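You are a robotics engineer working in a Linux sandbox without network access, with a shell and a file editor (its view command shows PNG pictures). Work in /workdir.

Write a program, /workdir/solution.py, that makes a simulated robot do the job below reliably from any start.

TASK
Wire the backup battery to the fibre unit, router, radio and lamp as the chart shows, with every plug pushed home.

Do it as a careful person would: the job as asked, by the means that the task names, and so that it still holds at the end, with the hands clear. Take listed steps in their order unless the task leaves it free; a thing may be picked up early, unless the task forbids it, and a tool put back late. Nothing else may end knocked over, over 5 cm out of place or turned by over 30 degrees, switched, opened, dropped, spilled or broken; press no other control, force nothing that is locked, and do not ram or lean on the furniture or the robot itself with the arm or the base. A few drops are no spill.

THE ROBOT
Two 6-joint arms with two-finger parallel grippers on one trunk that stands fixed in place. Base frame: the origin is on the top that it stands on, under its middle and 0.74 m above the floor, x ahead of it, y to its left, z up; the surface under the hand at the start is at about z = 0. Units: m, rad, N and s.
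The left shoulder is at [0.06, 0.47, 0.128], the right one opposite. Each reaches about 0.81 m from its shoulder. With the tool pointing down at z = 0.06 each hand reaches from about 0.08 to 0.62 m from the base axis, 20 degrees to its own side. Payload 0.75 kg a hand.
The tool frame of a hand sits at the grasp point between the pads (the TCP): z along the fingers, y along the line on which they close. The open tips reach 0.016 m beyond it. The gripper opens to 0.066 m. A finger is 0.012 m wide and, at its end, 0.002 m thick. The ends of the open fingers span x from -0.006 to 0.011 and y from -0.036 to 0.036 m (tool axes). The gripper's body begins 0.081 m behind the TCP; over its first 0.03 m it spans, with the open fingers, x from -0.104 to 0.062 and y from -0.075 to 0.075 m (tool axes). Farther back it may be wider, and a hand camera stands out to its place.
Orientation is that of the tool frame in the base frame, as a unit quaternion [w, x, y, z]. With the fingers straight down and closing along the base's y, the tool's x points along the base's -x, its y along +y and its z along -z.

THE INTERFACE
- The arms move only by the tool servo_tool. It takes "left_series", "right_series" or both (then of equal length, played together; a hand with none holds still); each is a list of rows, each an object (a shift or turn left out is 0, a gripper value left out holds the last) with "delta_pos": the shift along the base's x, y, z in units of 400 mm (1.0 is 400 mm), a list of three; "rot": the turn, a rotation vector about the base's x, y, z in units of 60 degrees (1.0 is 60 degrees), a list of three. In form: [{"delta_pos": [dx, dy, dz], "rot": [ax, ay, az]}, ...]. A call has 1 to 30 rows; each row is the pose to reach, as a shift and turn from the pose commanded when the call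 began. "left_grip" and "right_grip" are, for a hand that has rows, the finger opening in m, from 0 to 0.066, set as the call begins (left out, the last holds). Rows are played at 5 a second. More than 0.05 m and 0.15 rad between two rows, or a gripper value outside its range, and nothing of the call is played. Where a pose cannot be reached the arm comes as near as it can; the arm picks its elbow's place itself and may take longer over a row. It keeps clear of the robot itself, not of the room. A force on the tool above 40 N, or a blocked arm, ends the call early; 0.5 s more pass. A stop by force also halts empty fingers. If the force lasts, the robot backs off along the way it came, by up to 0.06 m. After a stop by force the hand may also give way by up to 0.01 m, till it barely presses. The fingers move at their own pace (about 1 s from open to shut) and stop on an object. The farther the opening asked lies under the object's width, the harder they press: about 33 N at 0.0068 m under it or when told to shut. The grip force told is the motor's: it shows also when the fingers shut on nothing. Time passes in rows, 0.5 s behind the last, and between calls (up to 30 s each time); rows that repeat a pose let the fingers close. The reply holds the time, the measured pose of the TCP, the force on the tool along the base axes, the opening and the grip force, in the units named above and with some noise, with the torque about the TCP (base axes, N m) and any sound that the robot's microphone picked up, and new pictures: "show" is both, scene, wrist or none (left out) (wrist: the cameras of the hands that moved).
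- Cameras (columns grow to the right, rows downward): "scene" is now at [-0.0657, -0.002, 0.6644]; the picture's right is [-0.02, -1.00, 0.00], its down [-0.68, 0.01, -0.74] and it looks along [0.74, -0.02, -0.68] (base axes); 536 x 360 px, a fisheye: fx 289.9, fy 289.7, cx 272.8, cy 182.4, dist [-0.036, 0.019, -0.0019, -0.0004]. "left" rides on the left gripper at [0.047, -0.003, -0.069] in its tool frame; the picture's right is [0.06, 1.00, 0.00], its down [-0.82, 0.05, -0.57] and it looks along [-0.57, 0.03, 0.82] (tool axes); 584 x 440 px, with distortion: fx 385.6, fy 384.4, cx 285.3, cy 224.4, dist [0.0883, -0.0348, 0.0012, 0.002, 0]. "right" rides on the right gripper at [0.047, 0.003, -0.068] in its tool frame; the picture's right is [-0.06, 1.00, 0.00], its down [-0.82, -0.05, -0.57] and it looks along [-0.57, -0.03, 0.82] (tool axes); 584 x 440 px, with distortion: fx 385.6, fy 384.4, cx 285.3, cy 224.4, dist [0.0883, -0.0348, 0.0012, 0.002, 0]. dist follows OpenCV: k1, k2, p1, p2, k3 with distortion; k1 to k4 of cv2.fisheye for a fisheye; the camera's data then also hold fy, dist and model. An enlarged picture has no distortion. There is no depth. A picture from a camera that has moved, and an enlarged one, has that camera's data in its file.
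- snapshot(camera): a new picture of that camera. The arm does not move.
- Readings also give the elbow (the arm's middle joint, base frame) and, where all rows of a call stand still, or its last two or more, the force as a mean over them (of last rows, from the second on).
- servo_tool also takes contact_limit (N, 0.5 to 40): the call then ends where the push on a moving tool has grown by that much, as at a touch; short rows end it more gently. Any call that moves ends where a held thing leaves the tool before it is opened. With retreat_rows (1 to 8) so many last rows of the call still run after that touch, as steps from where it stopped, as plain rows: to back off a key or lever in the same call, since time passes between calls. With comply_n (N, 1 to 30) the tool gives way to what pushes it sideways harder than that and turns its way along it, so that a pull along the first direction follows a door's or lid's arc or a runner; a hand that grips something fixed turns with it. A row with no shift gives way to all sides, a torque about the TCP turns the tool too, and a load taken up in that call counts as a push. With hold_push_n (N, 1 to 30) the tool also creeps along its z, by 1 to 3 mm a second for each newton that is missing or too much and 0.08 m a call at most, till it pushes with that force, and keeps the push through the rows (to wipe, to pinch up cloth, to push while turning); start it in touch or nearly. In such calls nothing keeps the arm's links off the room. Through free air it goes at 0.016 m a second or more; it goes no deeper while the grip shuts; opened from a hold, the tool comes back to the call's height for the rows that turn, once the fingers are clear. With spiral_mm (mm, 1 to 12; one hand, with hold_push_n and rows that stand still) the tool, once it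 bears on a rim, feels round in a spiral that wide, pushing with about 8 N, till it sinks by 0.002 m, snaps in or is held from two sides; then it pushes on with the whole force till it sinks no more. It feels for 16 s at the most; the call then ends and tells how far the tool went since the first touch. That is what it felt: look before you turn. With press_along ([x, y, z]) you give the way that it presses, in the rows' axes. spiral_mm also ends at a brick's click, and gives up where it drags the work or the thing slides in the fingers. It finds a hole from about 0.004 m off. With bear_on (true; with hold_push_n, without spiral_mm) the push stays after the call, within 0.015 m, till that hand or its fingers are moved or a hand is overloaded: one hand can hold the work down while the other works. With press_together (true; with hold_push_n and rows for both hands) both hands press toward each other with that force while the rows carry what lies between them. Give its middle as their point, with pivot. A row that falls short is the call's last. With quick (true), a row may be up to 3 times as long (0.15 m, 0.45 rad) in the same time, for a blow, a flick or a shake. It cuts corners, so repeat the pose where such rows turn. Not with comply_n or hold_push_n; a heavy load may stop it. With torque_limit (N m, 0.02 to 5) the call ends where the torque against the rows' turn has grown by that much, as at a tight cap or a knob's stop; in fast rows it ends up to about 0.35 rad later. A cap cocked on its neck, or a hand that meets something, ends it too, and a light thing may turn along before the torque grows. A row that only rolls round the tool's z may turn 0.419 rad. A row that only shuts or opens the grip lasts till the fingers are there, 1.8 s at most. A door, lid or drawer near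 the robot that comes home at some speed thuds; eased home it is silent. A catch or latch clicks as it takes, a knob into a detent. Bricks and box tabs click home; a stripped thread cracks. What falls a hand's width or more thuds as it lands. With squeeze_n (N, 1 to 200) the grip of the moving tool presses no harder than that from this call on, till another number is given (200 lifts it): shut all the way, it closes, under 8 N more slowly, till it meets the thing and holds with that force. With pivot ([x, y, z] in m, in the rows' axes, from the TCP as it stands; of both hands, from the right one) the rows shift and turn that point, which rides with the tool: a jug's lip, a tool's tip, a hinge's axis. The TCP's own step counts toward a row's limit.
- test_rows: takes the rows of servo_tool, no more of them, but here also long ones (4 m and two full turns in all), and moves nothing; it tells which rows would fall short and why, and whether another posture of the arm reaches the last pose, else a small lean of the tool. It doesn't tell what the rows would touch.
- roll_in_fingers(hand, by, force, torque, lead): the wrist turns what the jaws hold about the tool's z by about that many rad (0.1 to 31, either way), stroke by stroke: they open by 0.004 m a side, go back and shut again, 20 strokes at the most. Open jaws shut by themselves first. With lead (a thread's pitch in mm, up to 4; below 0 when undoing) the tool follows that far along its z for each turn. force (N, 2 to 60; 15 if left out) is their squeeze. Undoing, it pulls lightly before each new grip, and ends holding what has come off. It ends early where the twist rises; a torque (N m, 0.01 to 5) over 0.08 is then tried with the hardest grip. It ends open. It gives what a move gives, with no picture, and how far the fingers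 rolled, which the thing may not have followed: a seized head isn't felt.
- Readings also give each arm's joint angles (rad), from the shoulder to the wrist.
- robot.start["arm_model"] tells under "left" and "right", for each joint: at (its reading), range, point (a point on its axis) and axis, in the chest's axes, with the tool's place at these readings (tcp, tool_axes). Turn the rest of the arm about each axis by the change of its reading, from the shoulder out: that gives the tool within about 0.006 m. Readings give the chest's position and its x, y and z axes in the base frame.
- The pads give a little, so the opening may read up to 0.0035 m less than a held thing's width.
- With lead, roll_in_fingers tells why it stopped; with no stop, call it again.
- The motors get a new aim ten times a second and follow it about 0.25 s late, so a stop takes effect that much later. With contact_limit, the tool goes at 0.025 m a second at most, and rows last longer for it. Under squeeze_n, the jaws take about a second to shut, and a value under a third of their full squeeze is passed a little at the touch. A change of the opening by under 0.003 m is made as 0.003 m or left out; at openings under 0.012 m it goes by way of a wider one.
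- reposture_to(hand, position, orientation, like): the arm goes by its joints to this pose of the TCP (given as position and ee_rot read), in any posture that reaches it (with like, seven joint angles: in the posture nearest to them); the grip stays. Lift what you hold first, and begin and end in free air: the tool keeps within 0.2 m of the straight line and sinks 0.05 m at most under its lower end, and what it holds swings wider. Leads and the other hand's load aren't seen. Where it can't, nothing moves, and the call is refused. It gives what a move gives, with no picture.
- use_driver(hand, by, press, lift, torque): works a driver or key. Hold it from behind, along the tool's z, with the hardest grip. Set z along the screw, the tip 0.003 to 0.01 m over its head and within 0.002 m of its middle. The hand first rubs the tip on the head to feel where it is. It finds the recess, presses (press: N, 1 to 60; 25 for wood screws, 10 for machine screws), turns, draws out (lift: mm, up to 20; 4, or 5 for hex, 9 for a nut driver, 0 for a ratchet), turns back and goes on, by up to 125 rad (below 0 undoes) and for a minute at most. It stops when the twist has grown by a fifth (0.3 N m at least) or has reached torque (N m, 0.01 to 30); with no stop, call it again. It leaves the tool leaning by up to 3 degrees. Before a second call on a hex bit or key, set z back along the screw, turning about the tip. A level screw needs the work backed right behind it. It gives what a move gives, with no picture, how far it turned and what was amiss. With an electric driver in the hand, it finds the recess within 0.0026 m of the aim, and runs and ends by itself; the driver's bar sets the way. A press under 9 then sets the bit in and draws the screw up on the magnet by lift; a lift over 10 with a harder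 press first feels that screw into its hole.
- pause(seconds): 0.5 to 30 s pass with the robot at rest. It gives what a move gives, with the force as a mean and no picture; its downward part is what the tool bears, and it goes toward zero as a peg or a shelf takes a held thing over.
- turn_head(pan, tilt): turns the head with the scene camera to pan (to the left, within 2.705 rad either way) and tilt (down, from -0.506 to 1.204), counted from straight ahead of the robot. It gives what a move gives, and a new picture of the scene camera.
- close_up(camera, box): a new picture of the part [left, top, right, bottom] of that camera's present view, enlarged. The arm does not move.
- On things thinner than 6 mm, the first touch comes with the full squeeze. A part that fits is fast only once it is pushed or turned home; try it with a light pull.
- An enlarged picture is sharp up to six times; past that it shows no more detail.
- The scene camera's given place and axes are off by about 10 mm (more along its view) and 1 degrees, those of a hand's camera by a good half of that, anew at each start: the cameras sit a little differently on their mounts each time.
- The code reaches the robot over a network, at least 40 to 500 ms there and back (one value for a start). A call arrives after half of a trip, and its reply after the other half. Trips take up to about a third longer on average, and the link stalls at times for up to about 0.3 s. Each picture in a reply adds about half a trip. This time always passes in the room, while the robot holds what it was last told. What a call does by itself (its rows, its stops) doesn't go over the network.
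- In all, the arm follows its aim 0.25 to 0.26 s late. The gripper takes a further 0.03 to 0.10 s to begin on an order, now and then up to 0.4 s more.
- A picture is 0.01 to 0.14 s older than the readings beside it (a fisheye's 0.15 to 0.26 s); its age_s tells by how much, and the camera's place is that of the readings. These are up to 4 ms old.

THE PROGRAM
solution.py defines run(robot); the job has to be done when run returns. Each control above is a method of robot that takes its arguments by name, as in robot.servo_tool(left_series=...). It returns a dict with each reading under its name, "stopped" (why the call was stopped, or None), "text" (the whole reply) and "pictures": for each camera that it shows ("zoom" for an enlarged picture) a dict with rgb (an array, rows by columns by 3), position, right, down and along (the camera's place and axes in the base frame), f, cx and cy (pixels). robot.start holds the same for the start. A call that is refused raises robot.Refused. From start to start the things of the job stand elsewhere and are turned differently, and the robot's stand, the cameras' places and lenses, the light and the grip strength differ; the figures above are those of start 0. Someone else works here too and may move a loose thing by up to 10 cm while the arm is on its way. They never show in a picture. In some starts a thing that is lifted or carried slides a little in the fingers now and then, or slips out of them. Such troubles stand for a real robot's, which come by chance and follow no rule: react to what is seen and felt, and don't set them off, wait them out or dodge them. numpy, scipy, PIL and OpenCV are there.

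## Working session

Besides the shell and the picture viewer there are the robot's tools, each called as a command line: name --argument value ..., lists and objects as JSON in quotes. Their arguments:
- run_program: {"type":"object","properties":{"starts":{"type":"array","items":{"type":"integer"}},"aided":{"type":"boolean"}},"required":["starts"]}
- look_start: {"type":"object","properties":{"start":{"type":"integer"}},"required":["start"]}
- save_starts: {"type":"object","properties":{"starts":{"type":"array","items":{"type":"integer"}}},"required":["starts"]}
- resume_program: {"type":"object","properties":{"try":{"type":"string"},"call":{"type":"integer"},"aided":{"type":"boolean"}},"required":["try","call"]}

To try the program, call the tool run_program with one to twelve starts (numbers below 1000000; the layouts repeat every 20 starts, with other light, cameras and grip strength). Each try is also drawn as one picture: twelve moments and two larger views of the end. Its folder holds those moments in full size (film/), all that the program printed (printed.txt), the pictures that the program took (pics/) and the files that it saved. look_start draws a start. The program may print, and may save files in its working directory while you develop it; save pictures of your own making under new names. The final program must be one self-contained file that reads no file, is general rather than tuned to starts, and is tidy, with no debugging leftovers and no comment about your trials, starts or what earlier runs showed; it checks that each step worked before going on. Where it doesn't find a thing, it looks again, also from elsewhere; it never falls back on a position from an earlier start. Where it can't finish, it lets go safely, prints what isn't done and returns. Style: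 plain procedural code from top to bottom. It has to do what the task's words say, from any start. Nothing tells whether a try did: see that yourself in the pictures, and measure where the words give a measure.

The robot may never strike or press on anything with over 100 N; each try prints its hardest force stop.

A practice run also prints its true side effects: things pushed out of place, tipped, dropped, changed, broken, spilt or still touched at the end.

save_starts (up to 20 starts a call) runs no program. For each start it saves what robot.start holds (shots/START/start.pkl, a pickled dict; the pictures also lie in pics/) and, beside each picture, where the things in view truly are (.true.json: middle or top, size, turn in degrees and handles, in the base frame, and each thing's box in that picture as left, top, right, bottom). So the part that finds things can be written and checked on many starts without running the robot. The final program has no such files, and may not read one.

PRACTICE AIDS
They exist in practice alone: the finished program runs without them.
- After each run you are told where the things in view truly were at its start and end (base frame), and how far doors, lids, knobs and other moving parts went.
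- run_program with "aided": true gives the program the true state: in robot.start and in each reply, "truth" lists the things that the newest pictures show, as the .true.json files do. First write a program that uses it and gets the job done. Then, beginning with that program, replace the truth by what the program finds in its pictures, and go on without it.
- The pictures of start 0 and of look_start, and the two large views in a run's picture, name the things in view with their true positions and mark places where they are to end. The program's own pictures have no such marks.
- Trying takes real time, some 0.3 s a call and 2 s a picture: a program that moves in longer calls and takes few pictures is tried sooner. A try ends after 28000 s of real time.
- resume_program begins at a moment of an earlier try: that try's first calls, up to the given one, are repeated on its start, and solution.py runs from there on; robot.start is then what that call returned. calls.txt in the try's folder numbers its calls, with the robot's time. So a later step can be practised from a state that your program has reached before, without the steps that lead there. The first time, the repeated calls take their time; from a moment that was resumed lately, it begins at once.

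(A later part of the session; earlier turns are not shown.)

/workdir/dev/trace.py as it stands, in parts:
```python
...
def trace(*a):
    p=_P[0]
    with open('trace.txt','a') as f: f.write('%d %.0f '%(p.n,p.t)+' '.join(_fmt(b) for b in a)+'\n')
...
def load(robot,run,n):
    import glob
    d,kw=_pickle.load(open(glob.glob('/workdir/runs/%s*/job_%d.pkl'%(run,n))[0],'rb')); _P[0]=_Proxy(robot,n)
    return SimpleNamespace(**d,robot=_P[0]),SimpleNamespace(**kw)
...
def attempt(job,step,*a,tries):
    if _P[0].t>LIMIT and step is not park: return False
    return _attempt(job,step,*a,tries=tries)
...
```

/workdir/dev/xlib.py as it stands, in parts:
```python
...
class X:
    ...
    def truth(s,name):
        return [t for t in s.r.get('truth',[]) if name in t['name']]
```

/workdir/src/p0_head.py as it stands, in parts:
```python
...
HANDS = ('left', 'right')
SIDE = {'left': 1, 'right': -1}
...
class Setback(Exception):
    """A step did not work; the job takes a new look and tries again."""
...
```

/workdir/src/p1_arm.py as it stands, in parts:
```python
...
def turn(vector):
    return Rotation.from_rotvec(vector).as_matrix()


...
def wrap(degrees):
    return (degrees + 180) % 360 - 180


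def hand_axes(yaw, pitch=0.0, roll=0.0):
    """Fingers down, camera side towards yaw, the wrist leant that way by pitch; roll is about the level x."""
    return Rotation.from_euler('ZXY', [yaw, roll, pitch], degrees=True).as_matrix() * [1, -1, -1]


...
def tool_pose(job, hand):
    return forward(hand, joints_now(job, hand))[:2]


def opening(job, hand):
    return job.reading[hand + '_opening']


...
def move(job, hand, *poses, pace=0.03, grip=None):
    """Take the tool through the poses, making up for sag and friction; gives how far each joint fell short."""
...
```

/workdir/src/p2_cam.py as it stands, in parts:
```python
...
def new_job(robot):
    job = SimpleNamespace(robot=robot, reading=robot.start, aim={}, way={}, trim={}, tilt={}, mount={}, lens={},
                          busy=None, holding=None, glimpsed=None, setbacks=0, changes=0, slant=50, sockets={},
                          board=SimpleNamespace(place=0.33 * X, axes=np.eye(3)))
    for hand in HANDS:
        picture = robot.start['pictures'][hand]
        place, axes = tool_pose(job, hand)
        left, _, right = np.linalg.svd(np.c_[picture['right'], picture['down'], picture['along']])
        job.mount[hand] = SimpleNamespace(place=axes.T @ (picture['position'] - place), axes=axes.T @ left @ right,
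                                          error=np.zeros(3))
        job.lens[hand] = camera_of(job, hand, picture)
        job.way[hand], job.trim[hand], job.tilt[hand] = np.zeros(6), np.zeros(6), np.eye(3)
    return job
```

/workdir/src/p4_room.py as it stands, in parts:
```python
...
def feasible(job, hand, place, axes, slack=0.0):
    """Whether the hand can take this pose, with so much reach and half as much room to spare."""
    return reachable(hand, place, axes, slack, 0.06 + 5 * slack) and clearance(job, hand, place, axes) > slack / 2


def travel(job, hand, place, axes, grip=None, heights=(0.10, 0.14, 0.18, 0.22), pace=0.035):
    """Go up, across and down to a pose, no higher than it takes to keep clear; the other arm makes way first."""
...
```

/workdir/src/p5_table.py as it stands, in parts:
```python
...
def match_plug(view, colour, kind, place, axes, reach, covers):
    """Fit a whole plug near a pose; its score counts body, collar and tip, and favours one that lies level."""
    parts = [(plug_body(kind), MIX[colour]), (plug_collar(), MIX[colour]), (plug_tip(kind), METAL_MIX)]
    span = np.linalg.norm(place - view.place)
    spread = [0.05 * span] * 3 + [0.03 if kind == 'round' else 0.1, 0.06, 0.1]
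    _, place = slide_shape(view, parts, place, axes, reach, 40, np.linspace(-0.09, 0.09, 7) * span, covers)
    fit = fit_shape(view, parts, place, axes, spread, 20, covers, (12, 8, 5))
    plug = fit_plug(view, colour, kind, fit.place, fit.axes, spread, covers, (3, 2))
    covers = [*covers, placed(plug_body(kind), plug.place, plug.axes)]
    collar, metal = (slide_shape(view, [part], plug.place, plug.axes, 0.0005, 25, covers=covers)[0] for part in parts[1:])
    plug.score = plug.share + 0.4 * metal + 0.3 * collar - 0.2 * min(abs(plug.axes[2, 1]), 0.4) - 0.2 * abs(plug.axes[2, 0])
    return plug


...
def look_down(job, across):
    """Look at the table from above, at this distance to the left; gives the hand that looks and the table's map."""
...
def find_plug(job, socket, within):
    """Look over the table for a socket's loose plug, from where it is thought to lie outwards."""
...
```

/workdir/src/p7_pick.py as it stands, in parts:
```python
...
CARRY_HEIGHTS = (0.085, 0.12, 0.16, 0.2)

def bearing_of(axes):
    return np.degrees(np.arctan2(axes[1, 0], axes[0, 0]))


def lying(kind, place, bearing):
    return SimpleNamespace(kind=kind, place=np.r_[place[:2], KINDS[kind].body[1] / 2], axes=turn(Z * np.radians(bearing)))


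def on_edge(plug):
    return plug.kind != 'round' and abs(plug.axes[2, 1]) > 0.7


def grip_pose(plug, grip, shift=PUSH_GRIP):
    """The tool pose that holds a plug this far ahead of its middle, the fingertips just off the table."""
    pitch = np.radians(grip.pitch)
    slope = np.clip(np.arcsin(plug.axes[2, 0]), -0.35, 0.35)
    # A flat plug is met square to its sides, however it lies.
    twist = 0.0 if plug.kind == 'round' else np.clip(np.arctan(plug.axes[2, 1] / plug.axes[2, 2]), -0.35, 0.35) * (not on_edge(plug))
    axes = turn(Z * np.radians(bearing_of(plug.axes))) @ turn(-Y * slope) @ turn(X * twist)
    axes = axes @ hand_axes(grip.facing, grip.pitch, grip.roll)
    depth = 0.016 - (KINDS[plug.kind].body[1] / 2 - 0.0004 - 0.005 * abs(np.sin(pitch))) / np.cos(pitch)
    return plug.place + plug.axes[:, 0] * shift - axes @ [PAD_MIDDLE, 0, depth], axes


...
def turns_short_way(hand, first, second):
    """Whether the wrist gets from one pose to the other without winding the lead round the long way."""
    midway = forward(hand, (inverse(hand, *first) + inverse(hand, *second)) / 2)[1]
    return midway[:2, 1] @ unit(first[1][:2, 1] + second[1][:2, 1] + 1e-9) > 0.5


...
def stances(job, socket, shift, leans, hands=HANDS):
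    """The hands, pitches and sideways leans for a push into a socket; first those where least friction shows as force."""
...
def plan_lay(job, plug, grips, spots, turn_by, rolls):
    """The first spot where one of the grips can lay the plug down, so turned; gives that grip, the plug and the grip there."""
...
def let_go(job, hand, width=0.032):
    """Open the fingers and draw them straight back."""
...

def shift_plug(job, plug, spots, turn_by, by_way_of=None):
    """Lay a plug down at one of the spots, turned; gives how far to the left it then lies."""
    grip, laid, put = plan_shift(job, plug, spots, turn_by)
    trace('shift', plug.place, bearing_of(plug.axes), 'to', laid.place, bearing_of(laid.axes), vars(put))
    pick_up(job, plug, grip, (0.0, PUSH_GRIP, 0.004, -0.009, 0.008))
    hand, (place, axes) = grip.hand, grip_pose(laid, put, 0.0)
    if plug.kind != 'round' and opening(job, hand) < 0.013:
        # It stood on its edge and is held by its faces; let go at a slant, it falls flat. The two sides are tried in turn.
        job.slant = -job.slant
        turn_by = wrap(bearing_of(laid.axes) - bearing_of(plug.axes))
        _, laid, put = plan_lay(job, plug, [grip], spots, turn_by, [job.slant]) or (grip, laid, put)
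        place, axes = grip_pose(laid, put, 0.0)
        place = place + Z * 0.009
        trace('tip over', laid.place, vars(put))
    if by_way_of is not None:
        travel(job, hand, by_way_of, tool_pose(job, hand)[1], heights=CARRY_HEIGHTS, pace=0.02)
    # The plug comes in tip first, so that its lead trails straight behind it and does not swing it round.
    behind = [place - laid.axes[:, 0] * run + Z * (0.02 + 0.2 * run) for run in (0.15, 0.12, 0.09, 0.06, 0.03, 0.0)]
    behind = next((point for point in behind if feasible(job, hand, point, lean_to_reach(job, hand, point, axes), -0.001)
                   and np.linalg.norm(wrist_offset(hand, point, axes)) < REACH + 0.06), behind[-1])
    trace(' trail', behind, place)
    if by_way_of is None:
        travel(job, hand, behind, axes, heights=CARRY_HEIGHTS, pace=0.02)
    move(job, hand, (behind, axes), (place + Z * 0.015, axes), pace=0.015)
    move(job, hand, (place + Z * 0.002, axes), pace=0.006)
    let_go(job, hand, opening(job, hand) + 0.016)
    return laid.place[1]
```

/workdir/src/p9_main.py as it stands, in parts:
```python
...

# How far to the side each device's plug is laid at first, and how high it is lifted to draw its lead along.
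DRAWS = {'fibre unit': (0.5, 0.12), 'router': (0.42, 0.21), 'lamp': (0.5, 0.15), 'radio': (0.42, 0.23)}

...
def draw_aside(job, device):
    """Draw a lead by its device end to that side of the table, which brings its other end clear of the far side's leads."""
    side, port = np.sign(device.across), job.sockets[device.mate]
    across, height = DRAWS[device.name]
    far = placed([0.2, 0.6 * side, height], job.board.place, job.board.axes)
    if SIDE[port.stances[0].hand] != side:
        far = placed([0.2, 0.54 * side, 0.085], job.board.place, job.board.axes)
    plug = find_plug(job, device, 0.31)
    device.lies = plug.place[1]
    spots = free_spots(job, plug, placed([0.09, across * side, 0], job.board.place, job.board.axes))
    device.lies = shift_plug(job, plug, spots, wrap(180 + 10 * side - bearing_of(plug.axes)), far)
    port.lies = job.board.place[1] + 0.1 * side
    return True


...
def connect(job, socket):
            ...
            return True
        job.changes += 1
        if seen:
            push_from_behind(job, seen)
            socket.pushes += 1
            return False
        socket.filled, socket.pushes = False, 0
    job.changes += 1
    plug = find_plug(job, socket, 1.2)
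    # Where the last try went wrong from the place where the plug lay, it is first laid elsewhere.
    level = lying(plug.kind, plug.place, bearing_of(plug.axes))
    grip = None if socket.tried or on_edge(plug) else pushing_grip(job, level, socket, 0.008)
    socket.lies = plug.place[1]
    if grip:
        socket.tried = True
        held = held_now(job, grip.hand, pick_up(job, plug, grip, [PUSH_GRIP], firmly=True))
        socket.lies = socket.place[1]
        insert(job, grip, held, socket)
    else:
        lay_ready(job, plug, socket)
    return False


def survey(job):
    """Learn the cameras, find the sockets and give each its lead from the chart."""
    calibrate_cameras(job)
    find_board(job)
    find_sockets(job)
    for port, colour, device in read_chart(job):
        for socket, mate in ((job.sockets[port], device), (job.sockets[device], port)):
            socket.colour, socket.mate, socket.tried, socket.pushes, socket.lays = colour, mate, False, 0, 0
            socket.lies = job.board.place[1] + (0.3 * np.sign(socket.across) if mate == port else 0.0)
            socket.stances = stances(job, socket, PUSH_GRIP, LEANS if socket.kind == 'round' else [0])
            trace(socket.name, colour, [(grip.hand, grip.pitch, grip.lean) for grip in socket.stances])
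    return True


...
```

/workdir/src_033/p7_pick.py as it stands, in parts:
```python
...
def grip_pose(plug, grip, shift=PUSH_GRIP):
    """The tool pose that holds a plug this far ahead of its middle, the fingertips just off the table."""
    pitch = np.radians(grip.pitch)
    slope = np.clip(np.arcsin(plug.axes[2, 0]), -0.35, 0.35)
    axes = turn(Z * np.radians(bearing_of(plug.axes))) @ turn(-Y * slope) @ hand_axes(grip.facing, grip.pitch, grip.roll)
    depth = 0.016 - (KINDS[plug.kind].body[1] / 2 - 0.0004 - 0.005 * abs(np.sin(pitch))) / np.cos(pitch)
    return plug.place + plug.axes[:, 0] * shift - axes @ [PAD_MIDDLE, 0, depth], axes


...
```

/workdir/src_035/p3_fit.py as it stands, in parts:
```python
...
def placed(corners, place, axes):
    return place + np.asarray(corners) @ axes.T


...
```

View /workdir/view/m.png

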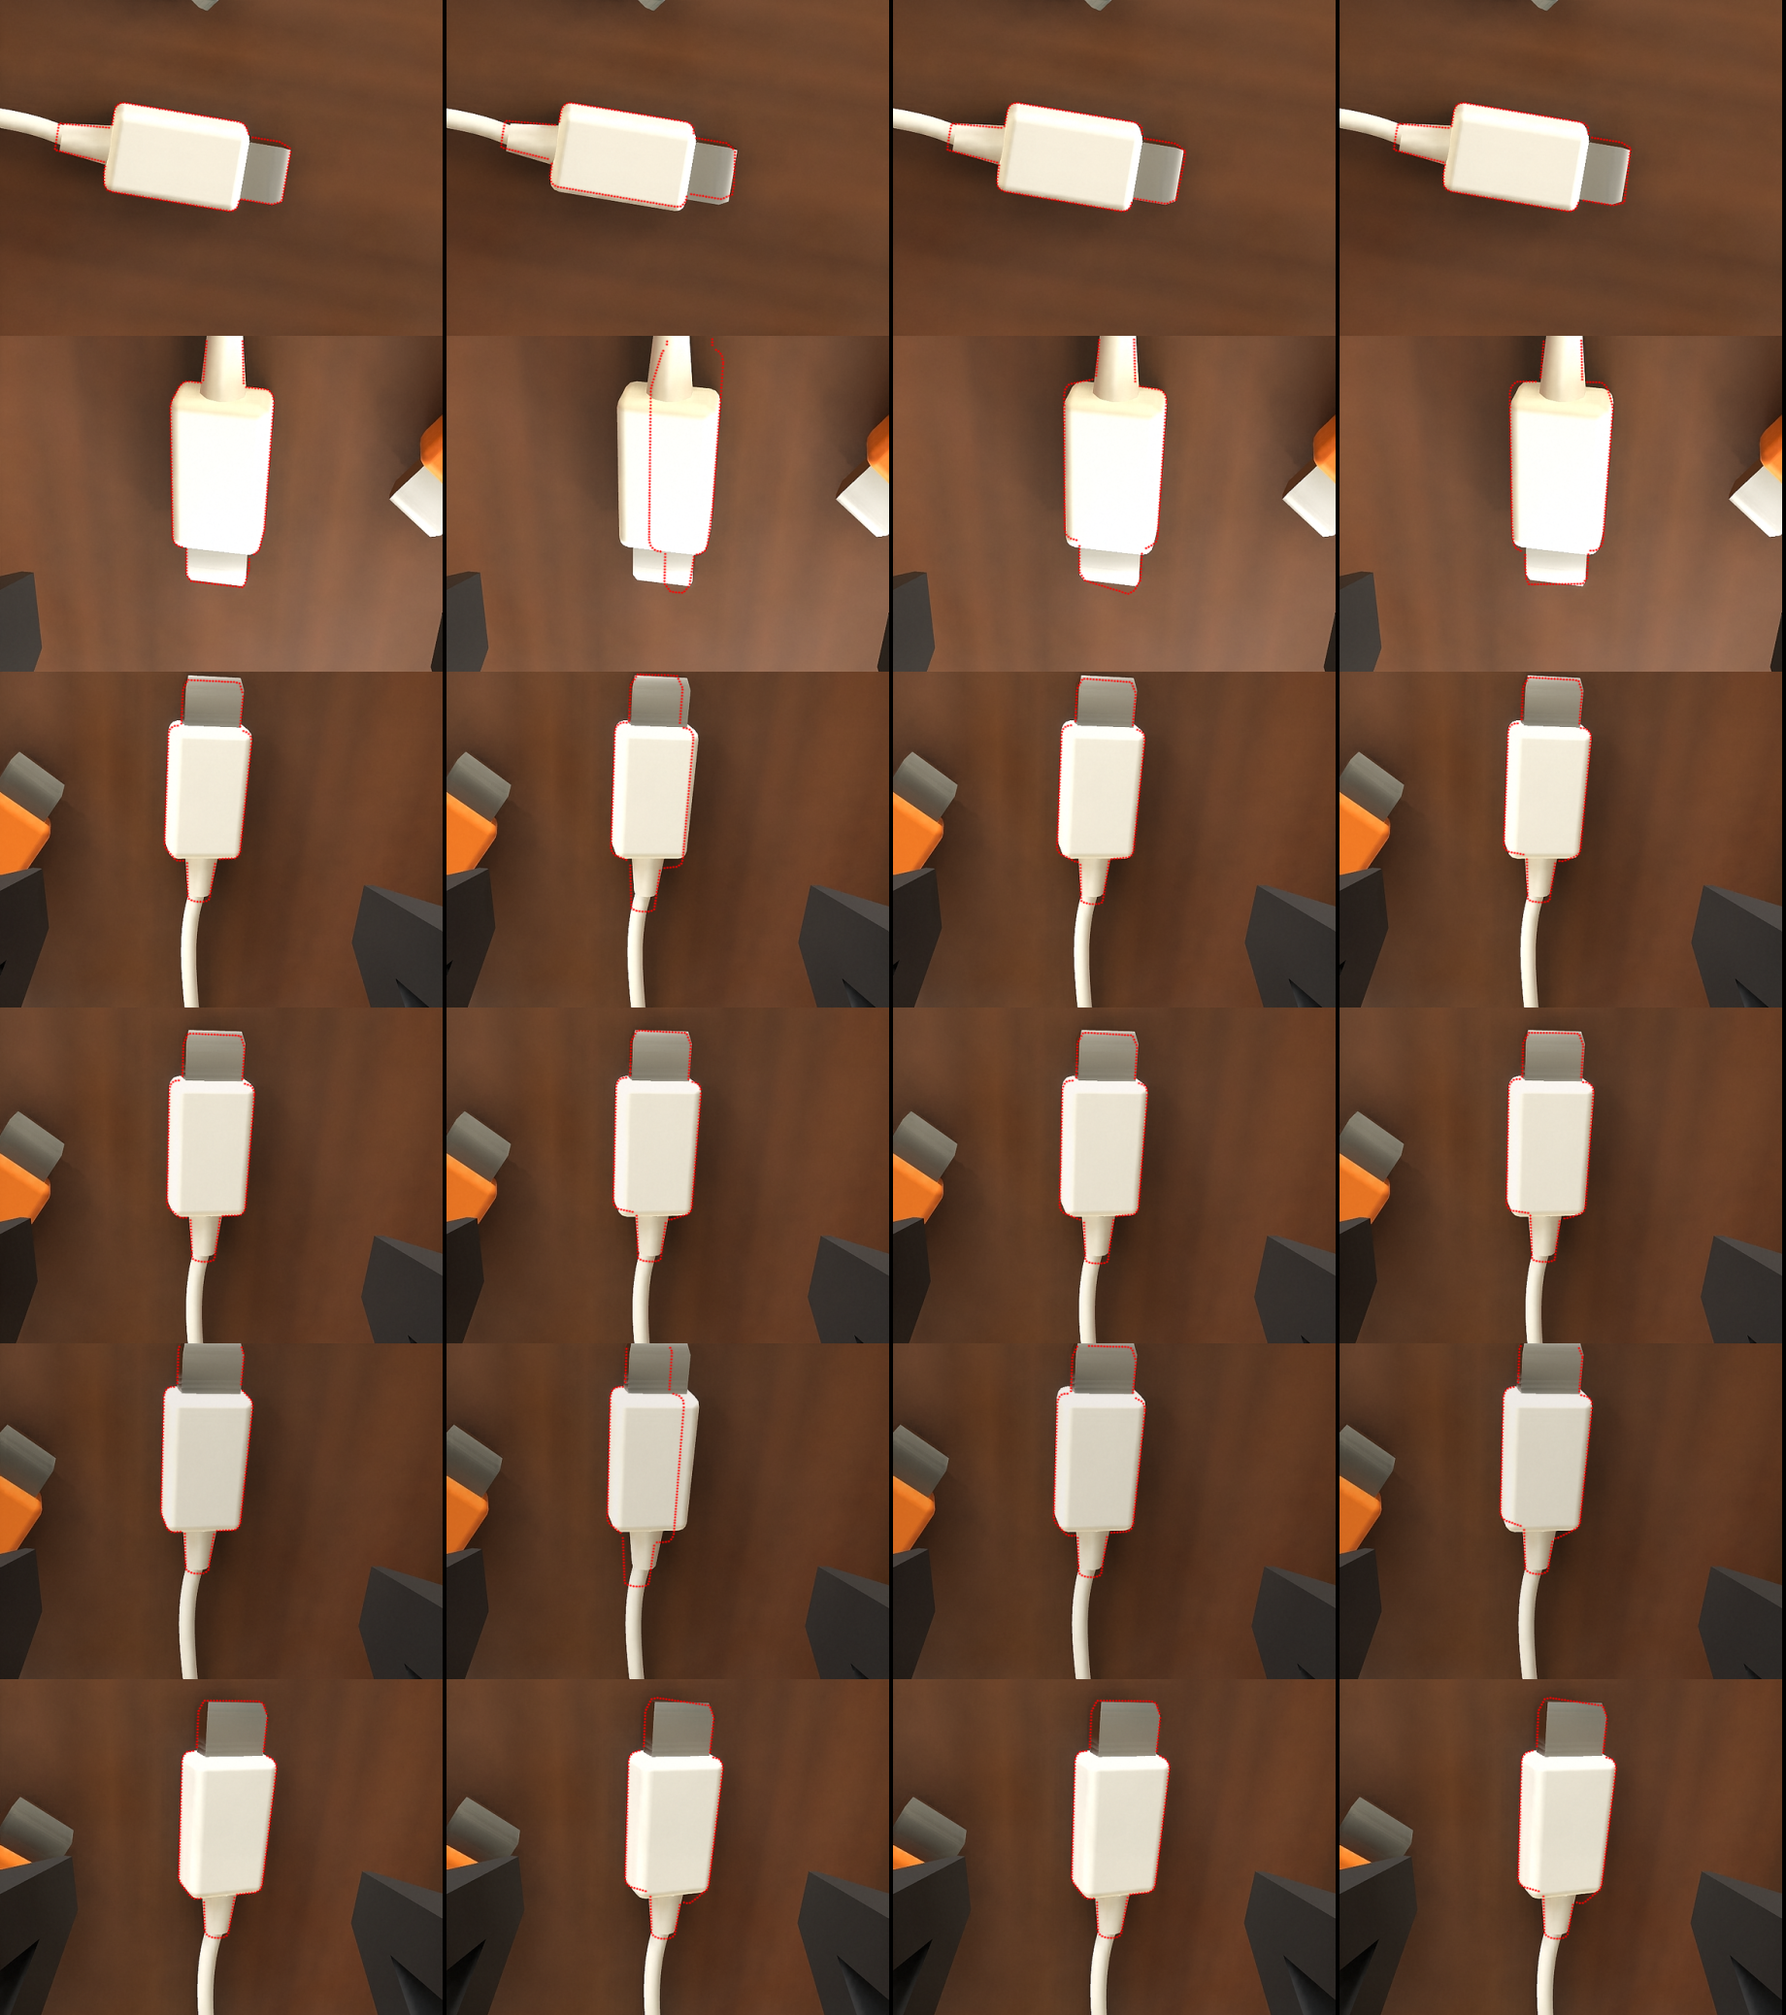

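```bash
cd /workdir && sed -n '/^def run/,$p' src_035/p9_main.py; cat dev/sm.sh; for r in 034_start3 034_start4 035_start5 035_start6 035_start7 035_start8 035_start9; do echo "== $r"; grep -E " shift |SETBACK|== connect|pick .*flat" runs/$r/trace.txt | awk '/connect 9 V/{exit} {print}' | sed -E "s/\{'hand': '(.)[a-z]*', 'facing': ([0-9]+), 'pitch': (-?[0-9]+), 'roll': (-?[0-9]+)[^}]*\}/\1 f\2 p\3 r\4/" | cut -c1-130; done
```

```text
def run(robot):
    job = new_job(robot)
    for hand in HANDS:
        take_command(job, hand, *park_pose(hand))
    undone = list(SOCKETS)
    if attempt(job, survey, tries=2):
        trace_state(job)
        for name, ahead in (('lamp', 0.2), ('radio', 0.11), ('fibre unit', 0.2), ('router', 0.11)):
            attempt(job, draw_aside, job.sockets[name], ahead, tries=3)
        order = [job.sockets[name] for name in ('USB B', 'USB A', '9 V', '12 V', 'router', 'fibre unit', 'radio', 'lamp')]
        # Handling one lead can loosen another, so the last round is one in which nothing had to be touched.
        for _ in range(4):
            job.changes = 0
            undone = [socket.name for socket in order if not attempt(job, connect, socket, tries=7)]
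            if not job.changes:
                break
    for hand in HANDS:
        attempt(job, park, hand, tries=1)
    print('Not done: the plugs of ' + ', '.join(undone) if undone else 'All eight plugs are home.')
#!/bin/bash
# short summary of a run's trace
for d in /workdir/runs/$1*; do echo "## $d"; grep -a "== connect\|SETBACK\| shift \| pick \| inspect \|behind end\|press stopped\| look " $d/trace.txt | sed -e "s/'hand': //; s/'facing': /f/; s/'pitch': /p/; s/'roll': /r/; s/'lean': /l/; s/, 'cost': [^}]*//; s/stopped in row.*//" | cut -c1-150; done
== 034_start3
44 86 shift [0.4108 0.3337 0.003] 98.61 to [0.5163 0.5273 0.006] 98.61 l f0 p0 r0
65 124 shift [0.5604 0.1388 -0.006] 71.17 to [0.4263 0.527 0.005] 71.17 l f0 p0 r0
87 162 shift [0.4854 -0.1998 0.002] -93.23 to [0.5163 -0.4727 0.006] -93.23 r f0 p0 r0
110 204 shift [0.5007 -0.068 0.002] -67.85 to [0.4263 -0.473 0.006] -67.85 r f0 p0 r0
125 232 == connect USB B 231.6
134 249 pick orange flat l f180 p18 r0 [0.4317 0.094 0.014] -108.5 -0.005 65
134 249 SETBACK the orange plug cannot be taken this way
136 253 == connect USB B 252.8
138 257 shift [0.4317 0.094 0.014] -108.5 to [0.4713 0.1061 0.005] -170.4 l f0 p0 r0
142 267 pick orange flat l f0 p0 r0 [0.4261 0.095 0.010] -108.3 0.008 0
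153 287 == connect USB B 287.3
160 300 pick orange flat l f180 p18 r-8 [0.4771 0.1026 0.015] -159.1 -0.005 0
204 342 == connect USB B 342.5
207 344 == connect USB A 344.2
212 351 shift [0.4384 -0.053 0.013] -117.1 to [0.4263 0.058 0.005] -168.2 r f0 p20 r-10
218 363 pick white flat r f0 p10 r0 [0.4475 -0.056 0.006] -120.4 -0.009 11
229 383 == connect USB A 382.8
239 401 pick white flat l f180 p14 r0 [0.4099 0.069 0.016] -171.1 -0.005 1
283 443 == connect USB A 442.7
== 034_start4
45 90 shift [0.3425 0.3685 0.014] 85.13 to [0.4682 0.4849 0.006] 85.13 l f0 p0 r0
64 122 shift [0.5481 0.2797 0.018] 75.92 to [0.3782 0.4852 0.005] 75.92 l f0 p0 r0
85 158 shift [0.3234 -0.191 0.010] -105.4 to [0.4682 -0.5151 0.006] -105.4 r f0 p0 r0
105 195 shift [0.4638 -0.2299 0.011] -92.15 to [0.3782 -0.5148 0.006] -92.15 r f0 p0 r0
120 224 == connect USB B 224
129 241 pick orange flat l f180 p18 r0 [0.3827 0.006 -0.004] -98.82 -0.005 0
173 285 == connect USB B 285.2
176 287 == connect USB A 287.1
181 295 shift [0.4663 -0.069 0.005] -66.79 to [0.3932 0.027 0.005] -180 r f0 p10 r0
187 307 pick white flat r f0 p0 r0 [0.4525 -0.073 0.006] -65.85 0.000 0
199 330 == connect USB A 329.7
209 350 pick white flat l f180 p14 r0 [0.398 0.021 -0.003] -159.9 -0.005 0
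250 391 == connect USB A 390.9
== 035_start5
44 95 shift [0.3641 0.2439 0.007] 101.3 to [0.5185 0.4221 0.006] 101.3 l f0 p0 r0
64 136 shift [0.4729 0.2511 0.008] 94.66 to [0.4285 0.4222 0.005] 94.66 l f0 p0 r0
86 178 shift [0.3746 -0.3494 0.008] -91.37 to [0.5185 -0.5779 0.006] -91.37 r f0 p0 r0
106 216 shift [0.4389 -0.3629 0.009] -92.22 to [0.4285 -0.5778 0.006] -92.22 r f0 p0 r0
121 246 == connect USB B 245.8
126 255 shift [0.4221 -0.1838 0.013] -110.8 to [0.3985 0.057 0.005] -169.8 r f0 p0 r-30
130 263 pick orange flat r f0 p0 r0 [0.414 -0.1681 0.007] -109.3 0.000 [0 0] [0 0]
142 288 == connect USB B 287.9
152 307 pick orange flat l f180 p11 r0 [0.4031 0.062 0.008] 177.4 -0.005 [0 0] [0 0]
197 364 == connect USB B 363.5
214 393 == connect USB B 393.3
217 395 == connect USB A 395.1
226 415 shift [0.4821 -0.080 0.002] -75.4 to [0.3985 -0.053 0.005] 136 r f0 p-10 r0
229 420 pick white flat r f0 p0 r0 [0.4809 -0.068 0.005] -74.1 0.000 [0 0] [0 0]
242 448 == connect USB A 447.8
249 462 pick white flat r f180 p11 r0 [0.3923 -0.055 0.004] 163.5 -0.005 [0 2] [0 2]
291 514 == connect USB A 514.4
== 035_start6
45 95 shift [0.3896 0.3807 0.009] 96.68 to [0.518 0.5289 0.006] 96.68 l f0 p0 r0
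65 131 shift [0.5401 0.3299 0.011] 93.41 to [0.428 0.529 0.005] 93.41 l f0 p0 r0
87 171 shift [0.3762 -0.2619 0.009] -96.08 to [0.518 -0.4711 0.006] -96.08 r f0 p0 r0
107 208 shift [0.4507 -0.2916 0.011] -97.42 to [0.428 -0.471 0.006] -97.42 r f0 p0 r0
122 235 == connect USB B 235.4
132 258 shift [0.4609 -0.069 0.009] -97.21 to [0.428 0.1183 0.005] -173.2 r f0 p20 r-30
138 270 pick orange flat r f0 p0 r0 [0.4596 -0.071 0.004] -97.17 0.004 [76 0] [15 0]
150 294 == connect USB B 294.3
160 314 pick orange flat l f180 p14 r-8 [0.4415 0.1087 0.011] 169.8 0.000 [68 0] [23 0]
160 314 SETBACK the orange plug cannot be taken this way
163 319 == connect USB B 319.3
165 322 shift [0.4415 0.1087 0.011] 169.8 to [0.443 0.1483 0.005] -149.9 l f0 p0 r0
169 330 pick orange flat l f0 p0 r0 [0.439 0.1086 0.010] 168.8 0.008 [31 0] [0 0]
181 354 == connect USB B 354.5
188 368 pick orange flat l f180 p14 r0 [0.4548 0.1473 0.006] 171.5 -0.005 [0 0] [0 0]
233 419 == connect USB B 419.4
236 421 == connect USB A 421.4
241 429 shift [0.5524 0.050 -0.018] -86.3 to [0.443 0.1427 0.005] -175.9 l f180 p10 r0
244 434 pick white flat l f180 p30 r-10 [0.5423 0.050 0.000] -86.26 0.008 [0 0] [0 0]
257 461 == connect USB A 461.3
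263 469 pick white flat l f180 p18 r0 [0.4517 0.1396 0.007] -164 -0.005 [0 0] [0 0]
305 518 == connect USB A 518.4
== 035_start7
45 111 shift [0.3918 0.4201 0.005] 103.6 to [0.5159 0.5305 0.006] 103.6 l f0 p0 r0
66 157 shift [0.5546 0.3247 -0.002] 91.19 to [0.4259 0.5304 0.005] 91.19 l f0 p0 r0
88 205 shift [0.4494 -0.2707 0.003] -83.86 to [0.5159 -0.4695 0.006] -83.86 r f0 p0 r0
108 248 shift [0.5371 -0.2303 0.005] -79.57 to [0.4259 -0.4696 0.006] -79.57 r f0 p0 r0
123 282 == connect USB B 281.6
131 298 shift [0.4386 -0.034 0.009] -110.8 to [0.4259 0.1066 0.005] -169.8 r f0 p20 r-20
137 312 pick orange flat r f0 p0 r0 [0.4453 -0.035 0.004] -115 -0.005 [59 0] [11 0]
149 341 == connect USB B 341.1
157 364 SETBACK the left arm stopped: stopped in row 18 (left hand): the arm was blocked (forearm on something outside); the comma
160 369 == connect USB B 369.3
165 378 shift [0.4103 0.1122 0.004] 169.6 to [0.4409 0.1216 0.005] -149.9 l f0 p0 r0
169 387 pick orange flat l f0 p0 r0 [0.4174 0.113 0.008] 170.1 0.008 [0 0] [0 0]
181 414 == connect USB B 414.3
188 430 pick orange flat l f180 p14 r0 [0.4512 0.1195 0.010] -177.9 -0.005 [0 0] [0 0]
226 487 SETBACK the socket of the USB B is not in sight
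230 496 == connect USB B 495.8
233 498 == connect USB A 498.1
240 514 pick white flat l f180 p18 r0 [0.5395 0.080 0.004] -85.05 -0.005 [0 0] [0 0]
286 588 == connect USB A 588.4
303 623 == connect USB A 622.6
== 035_start8
45 105 shift [0.4936 0.3979 0.010] 98.79 to [0.5182 0.5271 0.006] 98.79 l f0 p0 r0
65 146 shift [0.4385 0.216 0.008] 98.65 to [0.4282 0.527 0.005] 98.65 l f0 p0 r0
88 194 shift [0.3599 -0.3158 0.011] -87.95 to [0.5182 -0.4729 0.006] -87.95 r f0 p0 r0
108 236 shift [0.4047 -0.3503 0.013] -89.66 to [0.4282 -0.473 0.006] -89.66 r f0 p0 r0
123 267 == connect USB B 267.4
132 287 pick orange flat l f180 p18 r0 [0.4449 0.046 0.009] -106.1 -0.005 [5 0] [0 0]
147 312 SETBACK the orange plug sits badly in the fingers
151 324 == connect USB B 323.5
156 331 shift [0.4173 0.088 0.009] -158.9 to [0.4282 0.1167 0.005] -157.8 l f0 p0 r0
160 340 pick orange flat l f0 p0 r0 [0.4111 0.086 0.009] -158.5 0.008 [0 0] [0 0]
172 366 == connect USB B 366.2
179 380 pick orange flat l f180 p18 r0 [0.4403 0.1203 0.008] -158.8 -0.005 [0 0] [0 0]
221 440 == connect USB B 440.1
224 442 == connect USB A 442.2
231 458 pick white flat l f180 p18 r0 [0.4714 0.037 0.010] -80.13 -0.005 [0 0] [0 0]
276 523 == connect USB A 523.4
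== 035_start9
45 96 shift [0.4246 0.2187 0.014] 98.92 to [0.5172 0.5296 0.006] 98.92 l f0 p0 r0
67 136 shift [0.3887 0.3073 0.007] 101.6 to [0.4272 0.5296 0.005] 101.6 l f0 p0 r0
89 176 shift [0.3535 -0.325 0.008] -90.55 to [0.5172 -0.4704 0.006] -90.55 r f0 p0 r0
110 217 shift [0.3538 -0.1096 0.011] 74 to [0.4272 -0.4704 0.006] 74 r f0 p0 r0
128 256 == connect USB B 256.3
140 287 pick orange flat l f180 p18 r0 [0.4803 0.040 0.009] -97.83 -0.005 [63 0] [2 0]
155 309 SETBACK the orange plug sits badly in the fingers
159 318 == connect USB B 317.9
164 326 shift [0.4071 0.099 0.007] -165.4 to [0.4272 0.1186 0.005] -156.1 l f180 p0 r0
167 331 pick orange flat l f180 p0 r0 [0.4045 0.094 -0.001] -165.2 0.008 [3 0] [3 0]
179 355 == connect USB B 354.8
184 362 shift [0.4385 0.1248 0.008] -156.9 to [0.4422 0.1636 0.005] -158.3 l f0 p0 r0
189 375 pick orange flat l f0 p0 r0 [0.4426 0.1227 -0.004] -156.7 0.008 [9 0] [9 0]
201 398 == connect USB B 398.3
208 412 pick orange flat l f180 p18 r0 [0.4435 0.1629 -0.002] -160.5 -0.005 [7 0] [7 0]
208 412 SETBACK the orange plug cannot be taken this way
211 418 == connect USB B 418.4
213 423 shift [0.4435 0.1629 -0.002] -160.5 to [0.4272 0.1186 0.005] -157.4 l f0 p0 r0
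218 437 pick orange flat l f0 p0 r0 [0.4505 0.1655 0.006] -160.3 -0.009 [1 0] [1 0]
230 460 == connect USB B 459.6
236 472 shift [0.4085 0.1192 -0.023] -155.6 to [0.4422 0.1636 0.005] -158.6 l f0 p0 r0
240 480 pick orange flat l f0 p10 r0 [0.419 0.1156 0.005] -156.3 -0.009 [1 0] [1 0]
247 493 SETBACK the left arm stopped: stopped in row 3 (left hand): the force on the tool passed its limit at 40 N (the readings a
251 500 == connect USB B 499.8
257 512 shift [0.41 0.1159 -0.024] -153.7 to [0.4122 0.1486 0.005] -159.1 l f0 p0 r0
261 521 pick orange flat l f0 p0 r0 [0.4222 0.1145 -0.001] -153.3 0.008 [4 0] [4 0]
273 543 == connect USB A 543.3
281 560 pick white flat l f180 p18 r0 [0.5034 0.045 0.009] -77.67 -0.005 [0 0] [0 0]
288 573 SETBACK the left arm stopped: stopped in row 7 (left hand): the held thing left the tool; the commanded pose is now the me
291 578 == connect USB A 577.7
297 588 shift [0.4891 0.040 0.004] -84.5 to [0.3972 0.085 0.005] -176.4 l f0 p0 r0
302 603 pick white flat l f0 p-10 r0 [0.4938 0.040 0.009] -83.75 -0.005 [0 0] [0 0]
314 628 == connect USB A 628.3
321 641 pick white flat l f180 p18 r0 [0.3806 0.069 0.003] -159.3 -0.005 [0 0] [0 0]
363 692 == connect USB A 692.3
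```

```bash
cd /workdir && python3 - <<'E'
import re
def sub(f,a,b):
    s=open(f).read(); assert s.count(a)==1,(f,a,s.count(a)); open(f,'w').write(s.replace(a,b))
f='src/p7_pick.py'
sub(f,"""    # A flat plug is met square to its sides, however it lies.
    twist = 0.0 if plug.kind == 'round' else np.clip(np.arctan(plug.axes[2, 1] / plug.axes[2, 2]), -0.35, 0.35) * (not on_edge(plug))
    axes = turn(Z * np.radians(bearing_of(plug.axes))) @ turn(-Y * slope) @ turn(X * twist)
    axes = axes @ hand_axes(grip.facing, grip.pitch, grip.roll)
""","""    axes = turn(Z * np.radians(bearing_of(plug.axes))) @ turn(-Y * slope) @ hand_axes(grip.facing, grip.pitch, grip.roll)
""")
sub(f,"abs(plug.axes[2, 1]) > 0.7","abs(plug.axes[2, 1]) > 0.8")
sub(f,"""def bearing_of(axes):""","""def altered(thing, **changes):
    return SimpleNamespace(**{**vars(thing), **changes})


def bearing_of(axes):""")
sub(f,"""    hand, (place, axes) = grip.hand, grip_pose(laid, put, 0.0)
    if plug.kind != 'round' and opening(job, hand) < 0.013:
        # It stood on its edge and is held by its faces; let go at a slant, it falls flat. The two sides are tried in turn.
        job.slant = -job.slant
        turn_by = wrap(bearing_of(laid.axes) - bearing_of(plug.axes))
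        _, laid, put = plan_lay(job, plug, [grip], spots, turn_by, [job.slant]) or (grip, laid, put)
        place, axes = grip_pose(laid, put, 0.0)
        place = place + Z * 0.009
        trace('tip over', laid.place, vars(put))
    if by_way_of is not None:
        travel(job, hand, by_way_of, tool_pose(job, hand)[1], heights=CARRY_HEIGHTS, pace=0.02)
""","""    hand, (place, axes) = grip.hand, grip_pose(laid, put, 0.0)
    if plug.kind != 'round' and opening(job, hand) < 0.013:
        return tip_over(job, plug, grip, spots)
    if by_way_of is not None:
        # A plug that is turned high over the table twists its lead, so it comes down first.
        travel(job, hand, by_way_of, tool_pose(job, hand)[1], heights=CARRY_HEIGHTS, pace=0.02)
        move(job, hand, (np.r_[by_way_of[:2], 0.07], tool_pose(job, hand)[1]), pace=0.02)
""")
sub(f,"""def shift_plug(job,""","""def tip_over(job, plug, grip, spots):
    \"\"\"Lay down a flat plug that stood on its edge: rolled past level in the air for its lead to follow, then let go at a slant.\"\"\"
    # The twist in the lead lets it fall to one side only, so the two sides are tried in turn.
    job.slant = -job.slant
    hand, side = grip.hand, -job.slant if grip.facing else job.slant
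    for farthest, turn_by, cell in product((120, 90, 60), (0, 30, -30, 60, -60), spots[:400:2]):
        laid = lying(plug.kind, cell, bearing_of(plug.axes) + turn_by)
        steps = [(0, 0.12), (farthest / 2, 0.13), (farthest, 0.14), (70, 0.08), (50, 0.03), (50, 0.009)]
        poses = [(place + Z * height, axes) for roll, height in steps
                 for place, axes in [grip_pose(laid, altered(grip, pitch=0, roll=roll * side), 0.0)]]
        if all(feasible(job, hand, *pose) for pose in poses[::-1]) and turns_short_way(hand, grip_pose(plug, grip), poses[0]):
            trace('tip over', laid.place, farthest, turn_by, side)
            travel(job, hand, *poses[0], heights=CARRY_HEIGHTS, pace=0.02)
            move(job, hand, *poses[1:-1], pace=0.015)
            move(job, hand, poses[-1], pace=0.006)
            let_go(job, hand, opening(job, hand) + 0.016)
            return laid.place[1]
    raise Setback('there is no room to tip the %s plug over' % plug.colour)


def shift_plug(job,""")
sub('src/p2_cam.py','slant=50','slant=1')
sub('src/p5_table.py','0.2 * min(abs(plug.axes[2, 1]), 0.4)','0.35 * min(abs(plug.axes[2, 1]), 0.4)')
f='src/p9_main.py'
sub(f,"""# How far to the side each device's plug is laid at first, and how high it is lifted to draw its lead along.
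DRAWS = {'fibre unit': (0.5, 0.12), 'router': (0.42, 0.21), 'lamp': (0.5, 0.15), 'radio': (0.42, 0.23)}""",
"""# How far to the side each device's plug is laid at first.
DRAWS = {'fibre unit': 0.5, 'router': 0.42, 'lamp': 0.5, 'radio': 0.42}""")
sub(f,"""    across, height = DRAWS[device.name]
    far = placed([0.2, 0.6 * side, height], job.board.place, job.board.axes)
    if SIDE[port.stances[0].hand] != side:
        far = placed([0.2, 0.54 * side, 0.085], job.board.place, job.board.axes)
""","""    far = [0.2, 0.6 * side, 0.125] if SIDE[port.stances[0].hand] == side else [0.2, 0.54 * side, 0.085]
""")
sub(f,"placed([0.09, across * side, 0]","placed([0.09, DRAWS[device.name] * side, 0]")
sub(f,"wrap(180 + 10 * side - bearing_of(plug.axes)), far)","wrap(180 + 10 * side - bearing_of(plug.axes)),\n                             placed(far, job.board.place, job.board.axes))")
sub(f,"""    plug = find_plug(job, socket, 1.2)
""","""    try:
        plug = find_plug(job, socket, 1.2)
    except Lost:
        # It may sit in its socket after all; the next round looks there again.
        socket.filled = socket.hand is not None
        raise
""")
sub(f,"socket.colour, socket.mate, socket.tried, socket.pushes, socket.lays = colour, mate, False, 0, 0","vars(socket).update(colour=colour, mate=mate, hand=None, tried=False, pushes=0, lays=0)")
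E
grep -n "SimpleNamespace(\*\*" src/*.py
cat > dev/driver.py <<'E'
def run(robot):
    job, _ = load(robot, '036_start20', 135)
    job.slant = 1
    for s in job.sockets.values(): s.hand = None
    attempt(job, connect, job.sockets['USB A'], tries=5)
    look_down(job, job.board.place[1] + 0.42)
    attempt(job, connect, job.sockets['radio'], tries=5)
    for hand in HANDS:
        attempt(job, park, hand, tries=1)
E
cat > dev/tr.sh <<'E'
#!/bin/bash
# tr.sh RUN colour : truth changes of one colour's plugs
grep -o "^[0-9]* \|$2 [a-z ]*\[[^;]*" /workdir/runs/$1*/truth.txt | tr '\n' ' ' | sed 's/ \([0-9]*\)  /\n\1 /g' | grep $2 | sed "s/$2 //g" | awk '{k=$0; sub(/^[0-9]* /,"",k); if(k!=p) print; p=k}'
E
chmod +x dev/tr.sh; bash dev/b.sh trace.py driver.py
```

```text
src/p2_cam.py:37:    whole = SimpleNamespace(**vars(job.lens[hand]))
src/p7_pick.py:14:    return SimpleNamespace(**{**vars(thing), **changes})
src/p7_pick.py:60:    place, axes = plug_before(SimpleNamespace(**{**vars(socket), 'axes': job.board.axes @ INWARDS}), gap)
src/p7_pick.py:62:                            SimpleNamespace(**{**vars(grip), 'roll': grip.lean}), shift)
src/p7_pick.py:91:            grip = SimpleNamespace(**{**vars(stance), 'roll': roll})
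src/p7_pick.py:153:    return SimpleNamespace(**{**vars(plug), 'place': place, 'axes': axes, 'tip': tip})
src/p8_push.py:26:    seen = SimpleNamespace(**{**vars(socket), **vars(fit)})
src/p8_push.py:186:    straight = SimpleNamespace(**{**vars(seen.plug), 'place': collar - inwards * COLLAR_GRIP, 'axes': seen.axes})
src/p8_push.py:187:    place, axes = grip_pose(straight, SimpleNamespace(**{**vars(seen.grip), 'roll': seen.grip.lean}), COLLAR_GRIP)
```

resume_program --try "036_start20" --call 135 --aided true

```text
start 20: the program ran to its end; ended at 864 s after 252 calls; force stops 0; side effects: none; picture: runs/040_start20/film.png
truly, at the start (base frame, m): yellow lead middle [0.447, -0.094, 0.003]; yellow round plug middle [0.478, 0.149, 0.006], turned 7.0 degrees; yellow round plug middle [0.386, -0.333, 0.006], turned 170.0 degrees; blue lead middle [0.4, -0.004, 0.004]; blue round plug middle [0.407, 0.242, 0.006], turned 3.0 degrees; blue round plug middle [0.424, -0.248, 0.006], turned -162.0 degrees; white lead middle [0.516, -0.017, 0.003]; white flat plug middle [0.485, -0.26, 0.005], turned 173.0 degrees; white small flat plug middle [0.548, 0.226, 0.005], turned -7.0 degrees; orange lead middle [0.457, 0.096, 0.003]; orange flat plug middle [0.377, -0.128, 0.005], turned 148.0 degrees; orange round plug middle [0.499, 0.335, 0.006], turned -14.0 degrees
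truly, at the end (base frame, m): yellow lead middle [0.501, -0.376, 0.003]; yellow round plug middle [0.437, -0.155, 0.006], turned 18.0 degrees; blue lead middle [0.486, -0.398, 0.005]; blue round plug middle [0.43, -0.191, 0.006], turned 9.0 degrees; blue round plug middle [0.408, -0.44, 0.006], turned -141.0 degrees; white lead middle [0.575, 0.21, 0.006]; white flat plug middle [0.527, 0.074, 0.005], turned -61.0 degrees; white small flat plug middle [0.435, 0.188, 0.01], turned -48.0 degrees; orange lead middle [0.522, 0.325, 0.003]; orange flat plug middle [0.441, 0.127, 0.005], turned 142.0 degrees; orange round plug middle [0.412, 0.485, 0.006], turned 86.0 degrees
Setback: there is no room to tip the white plug over
Setback: there is no room to tip the white plug over
Setback: the fingers missed the white plug
```

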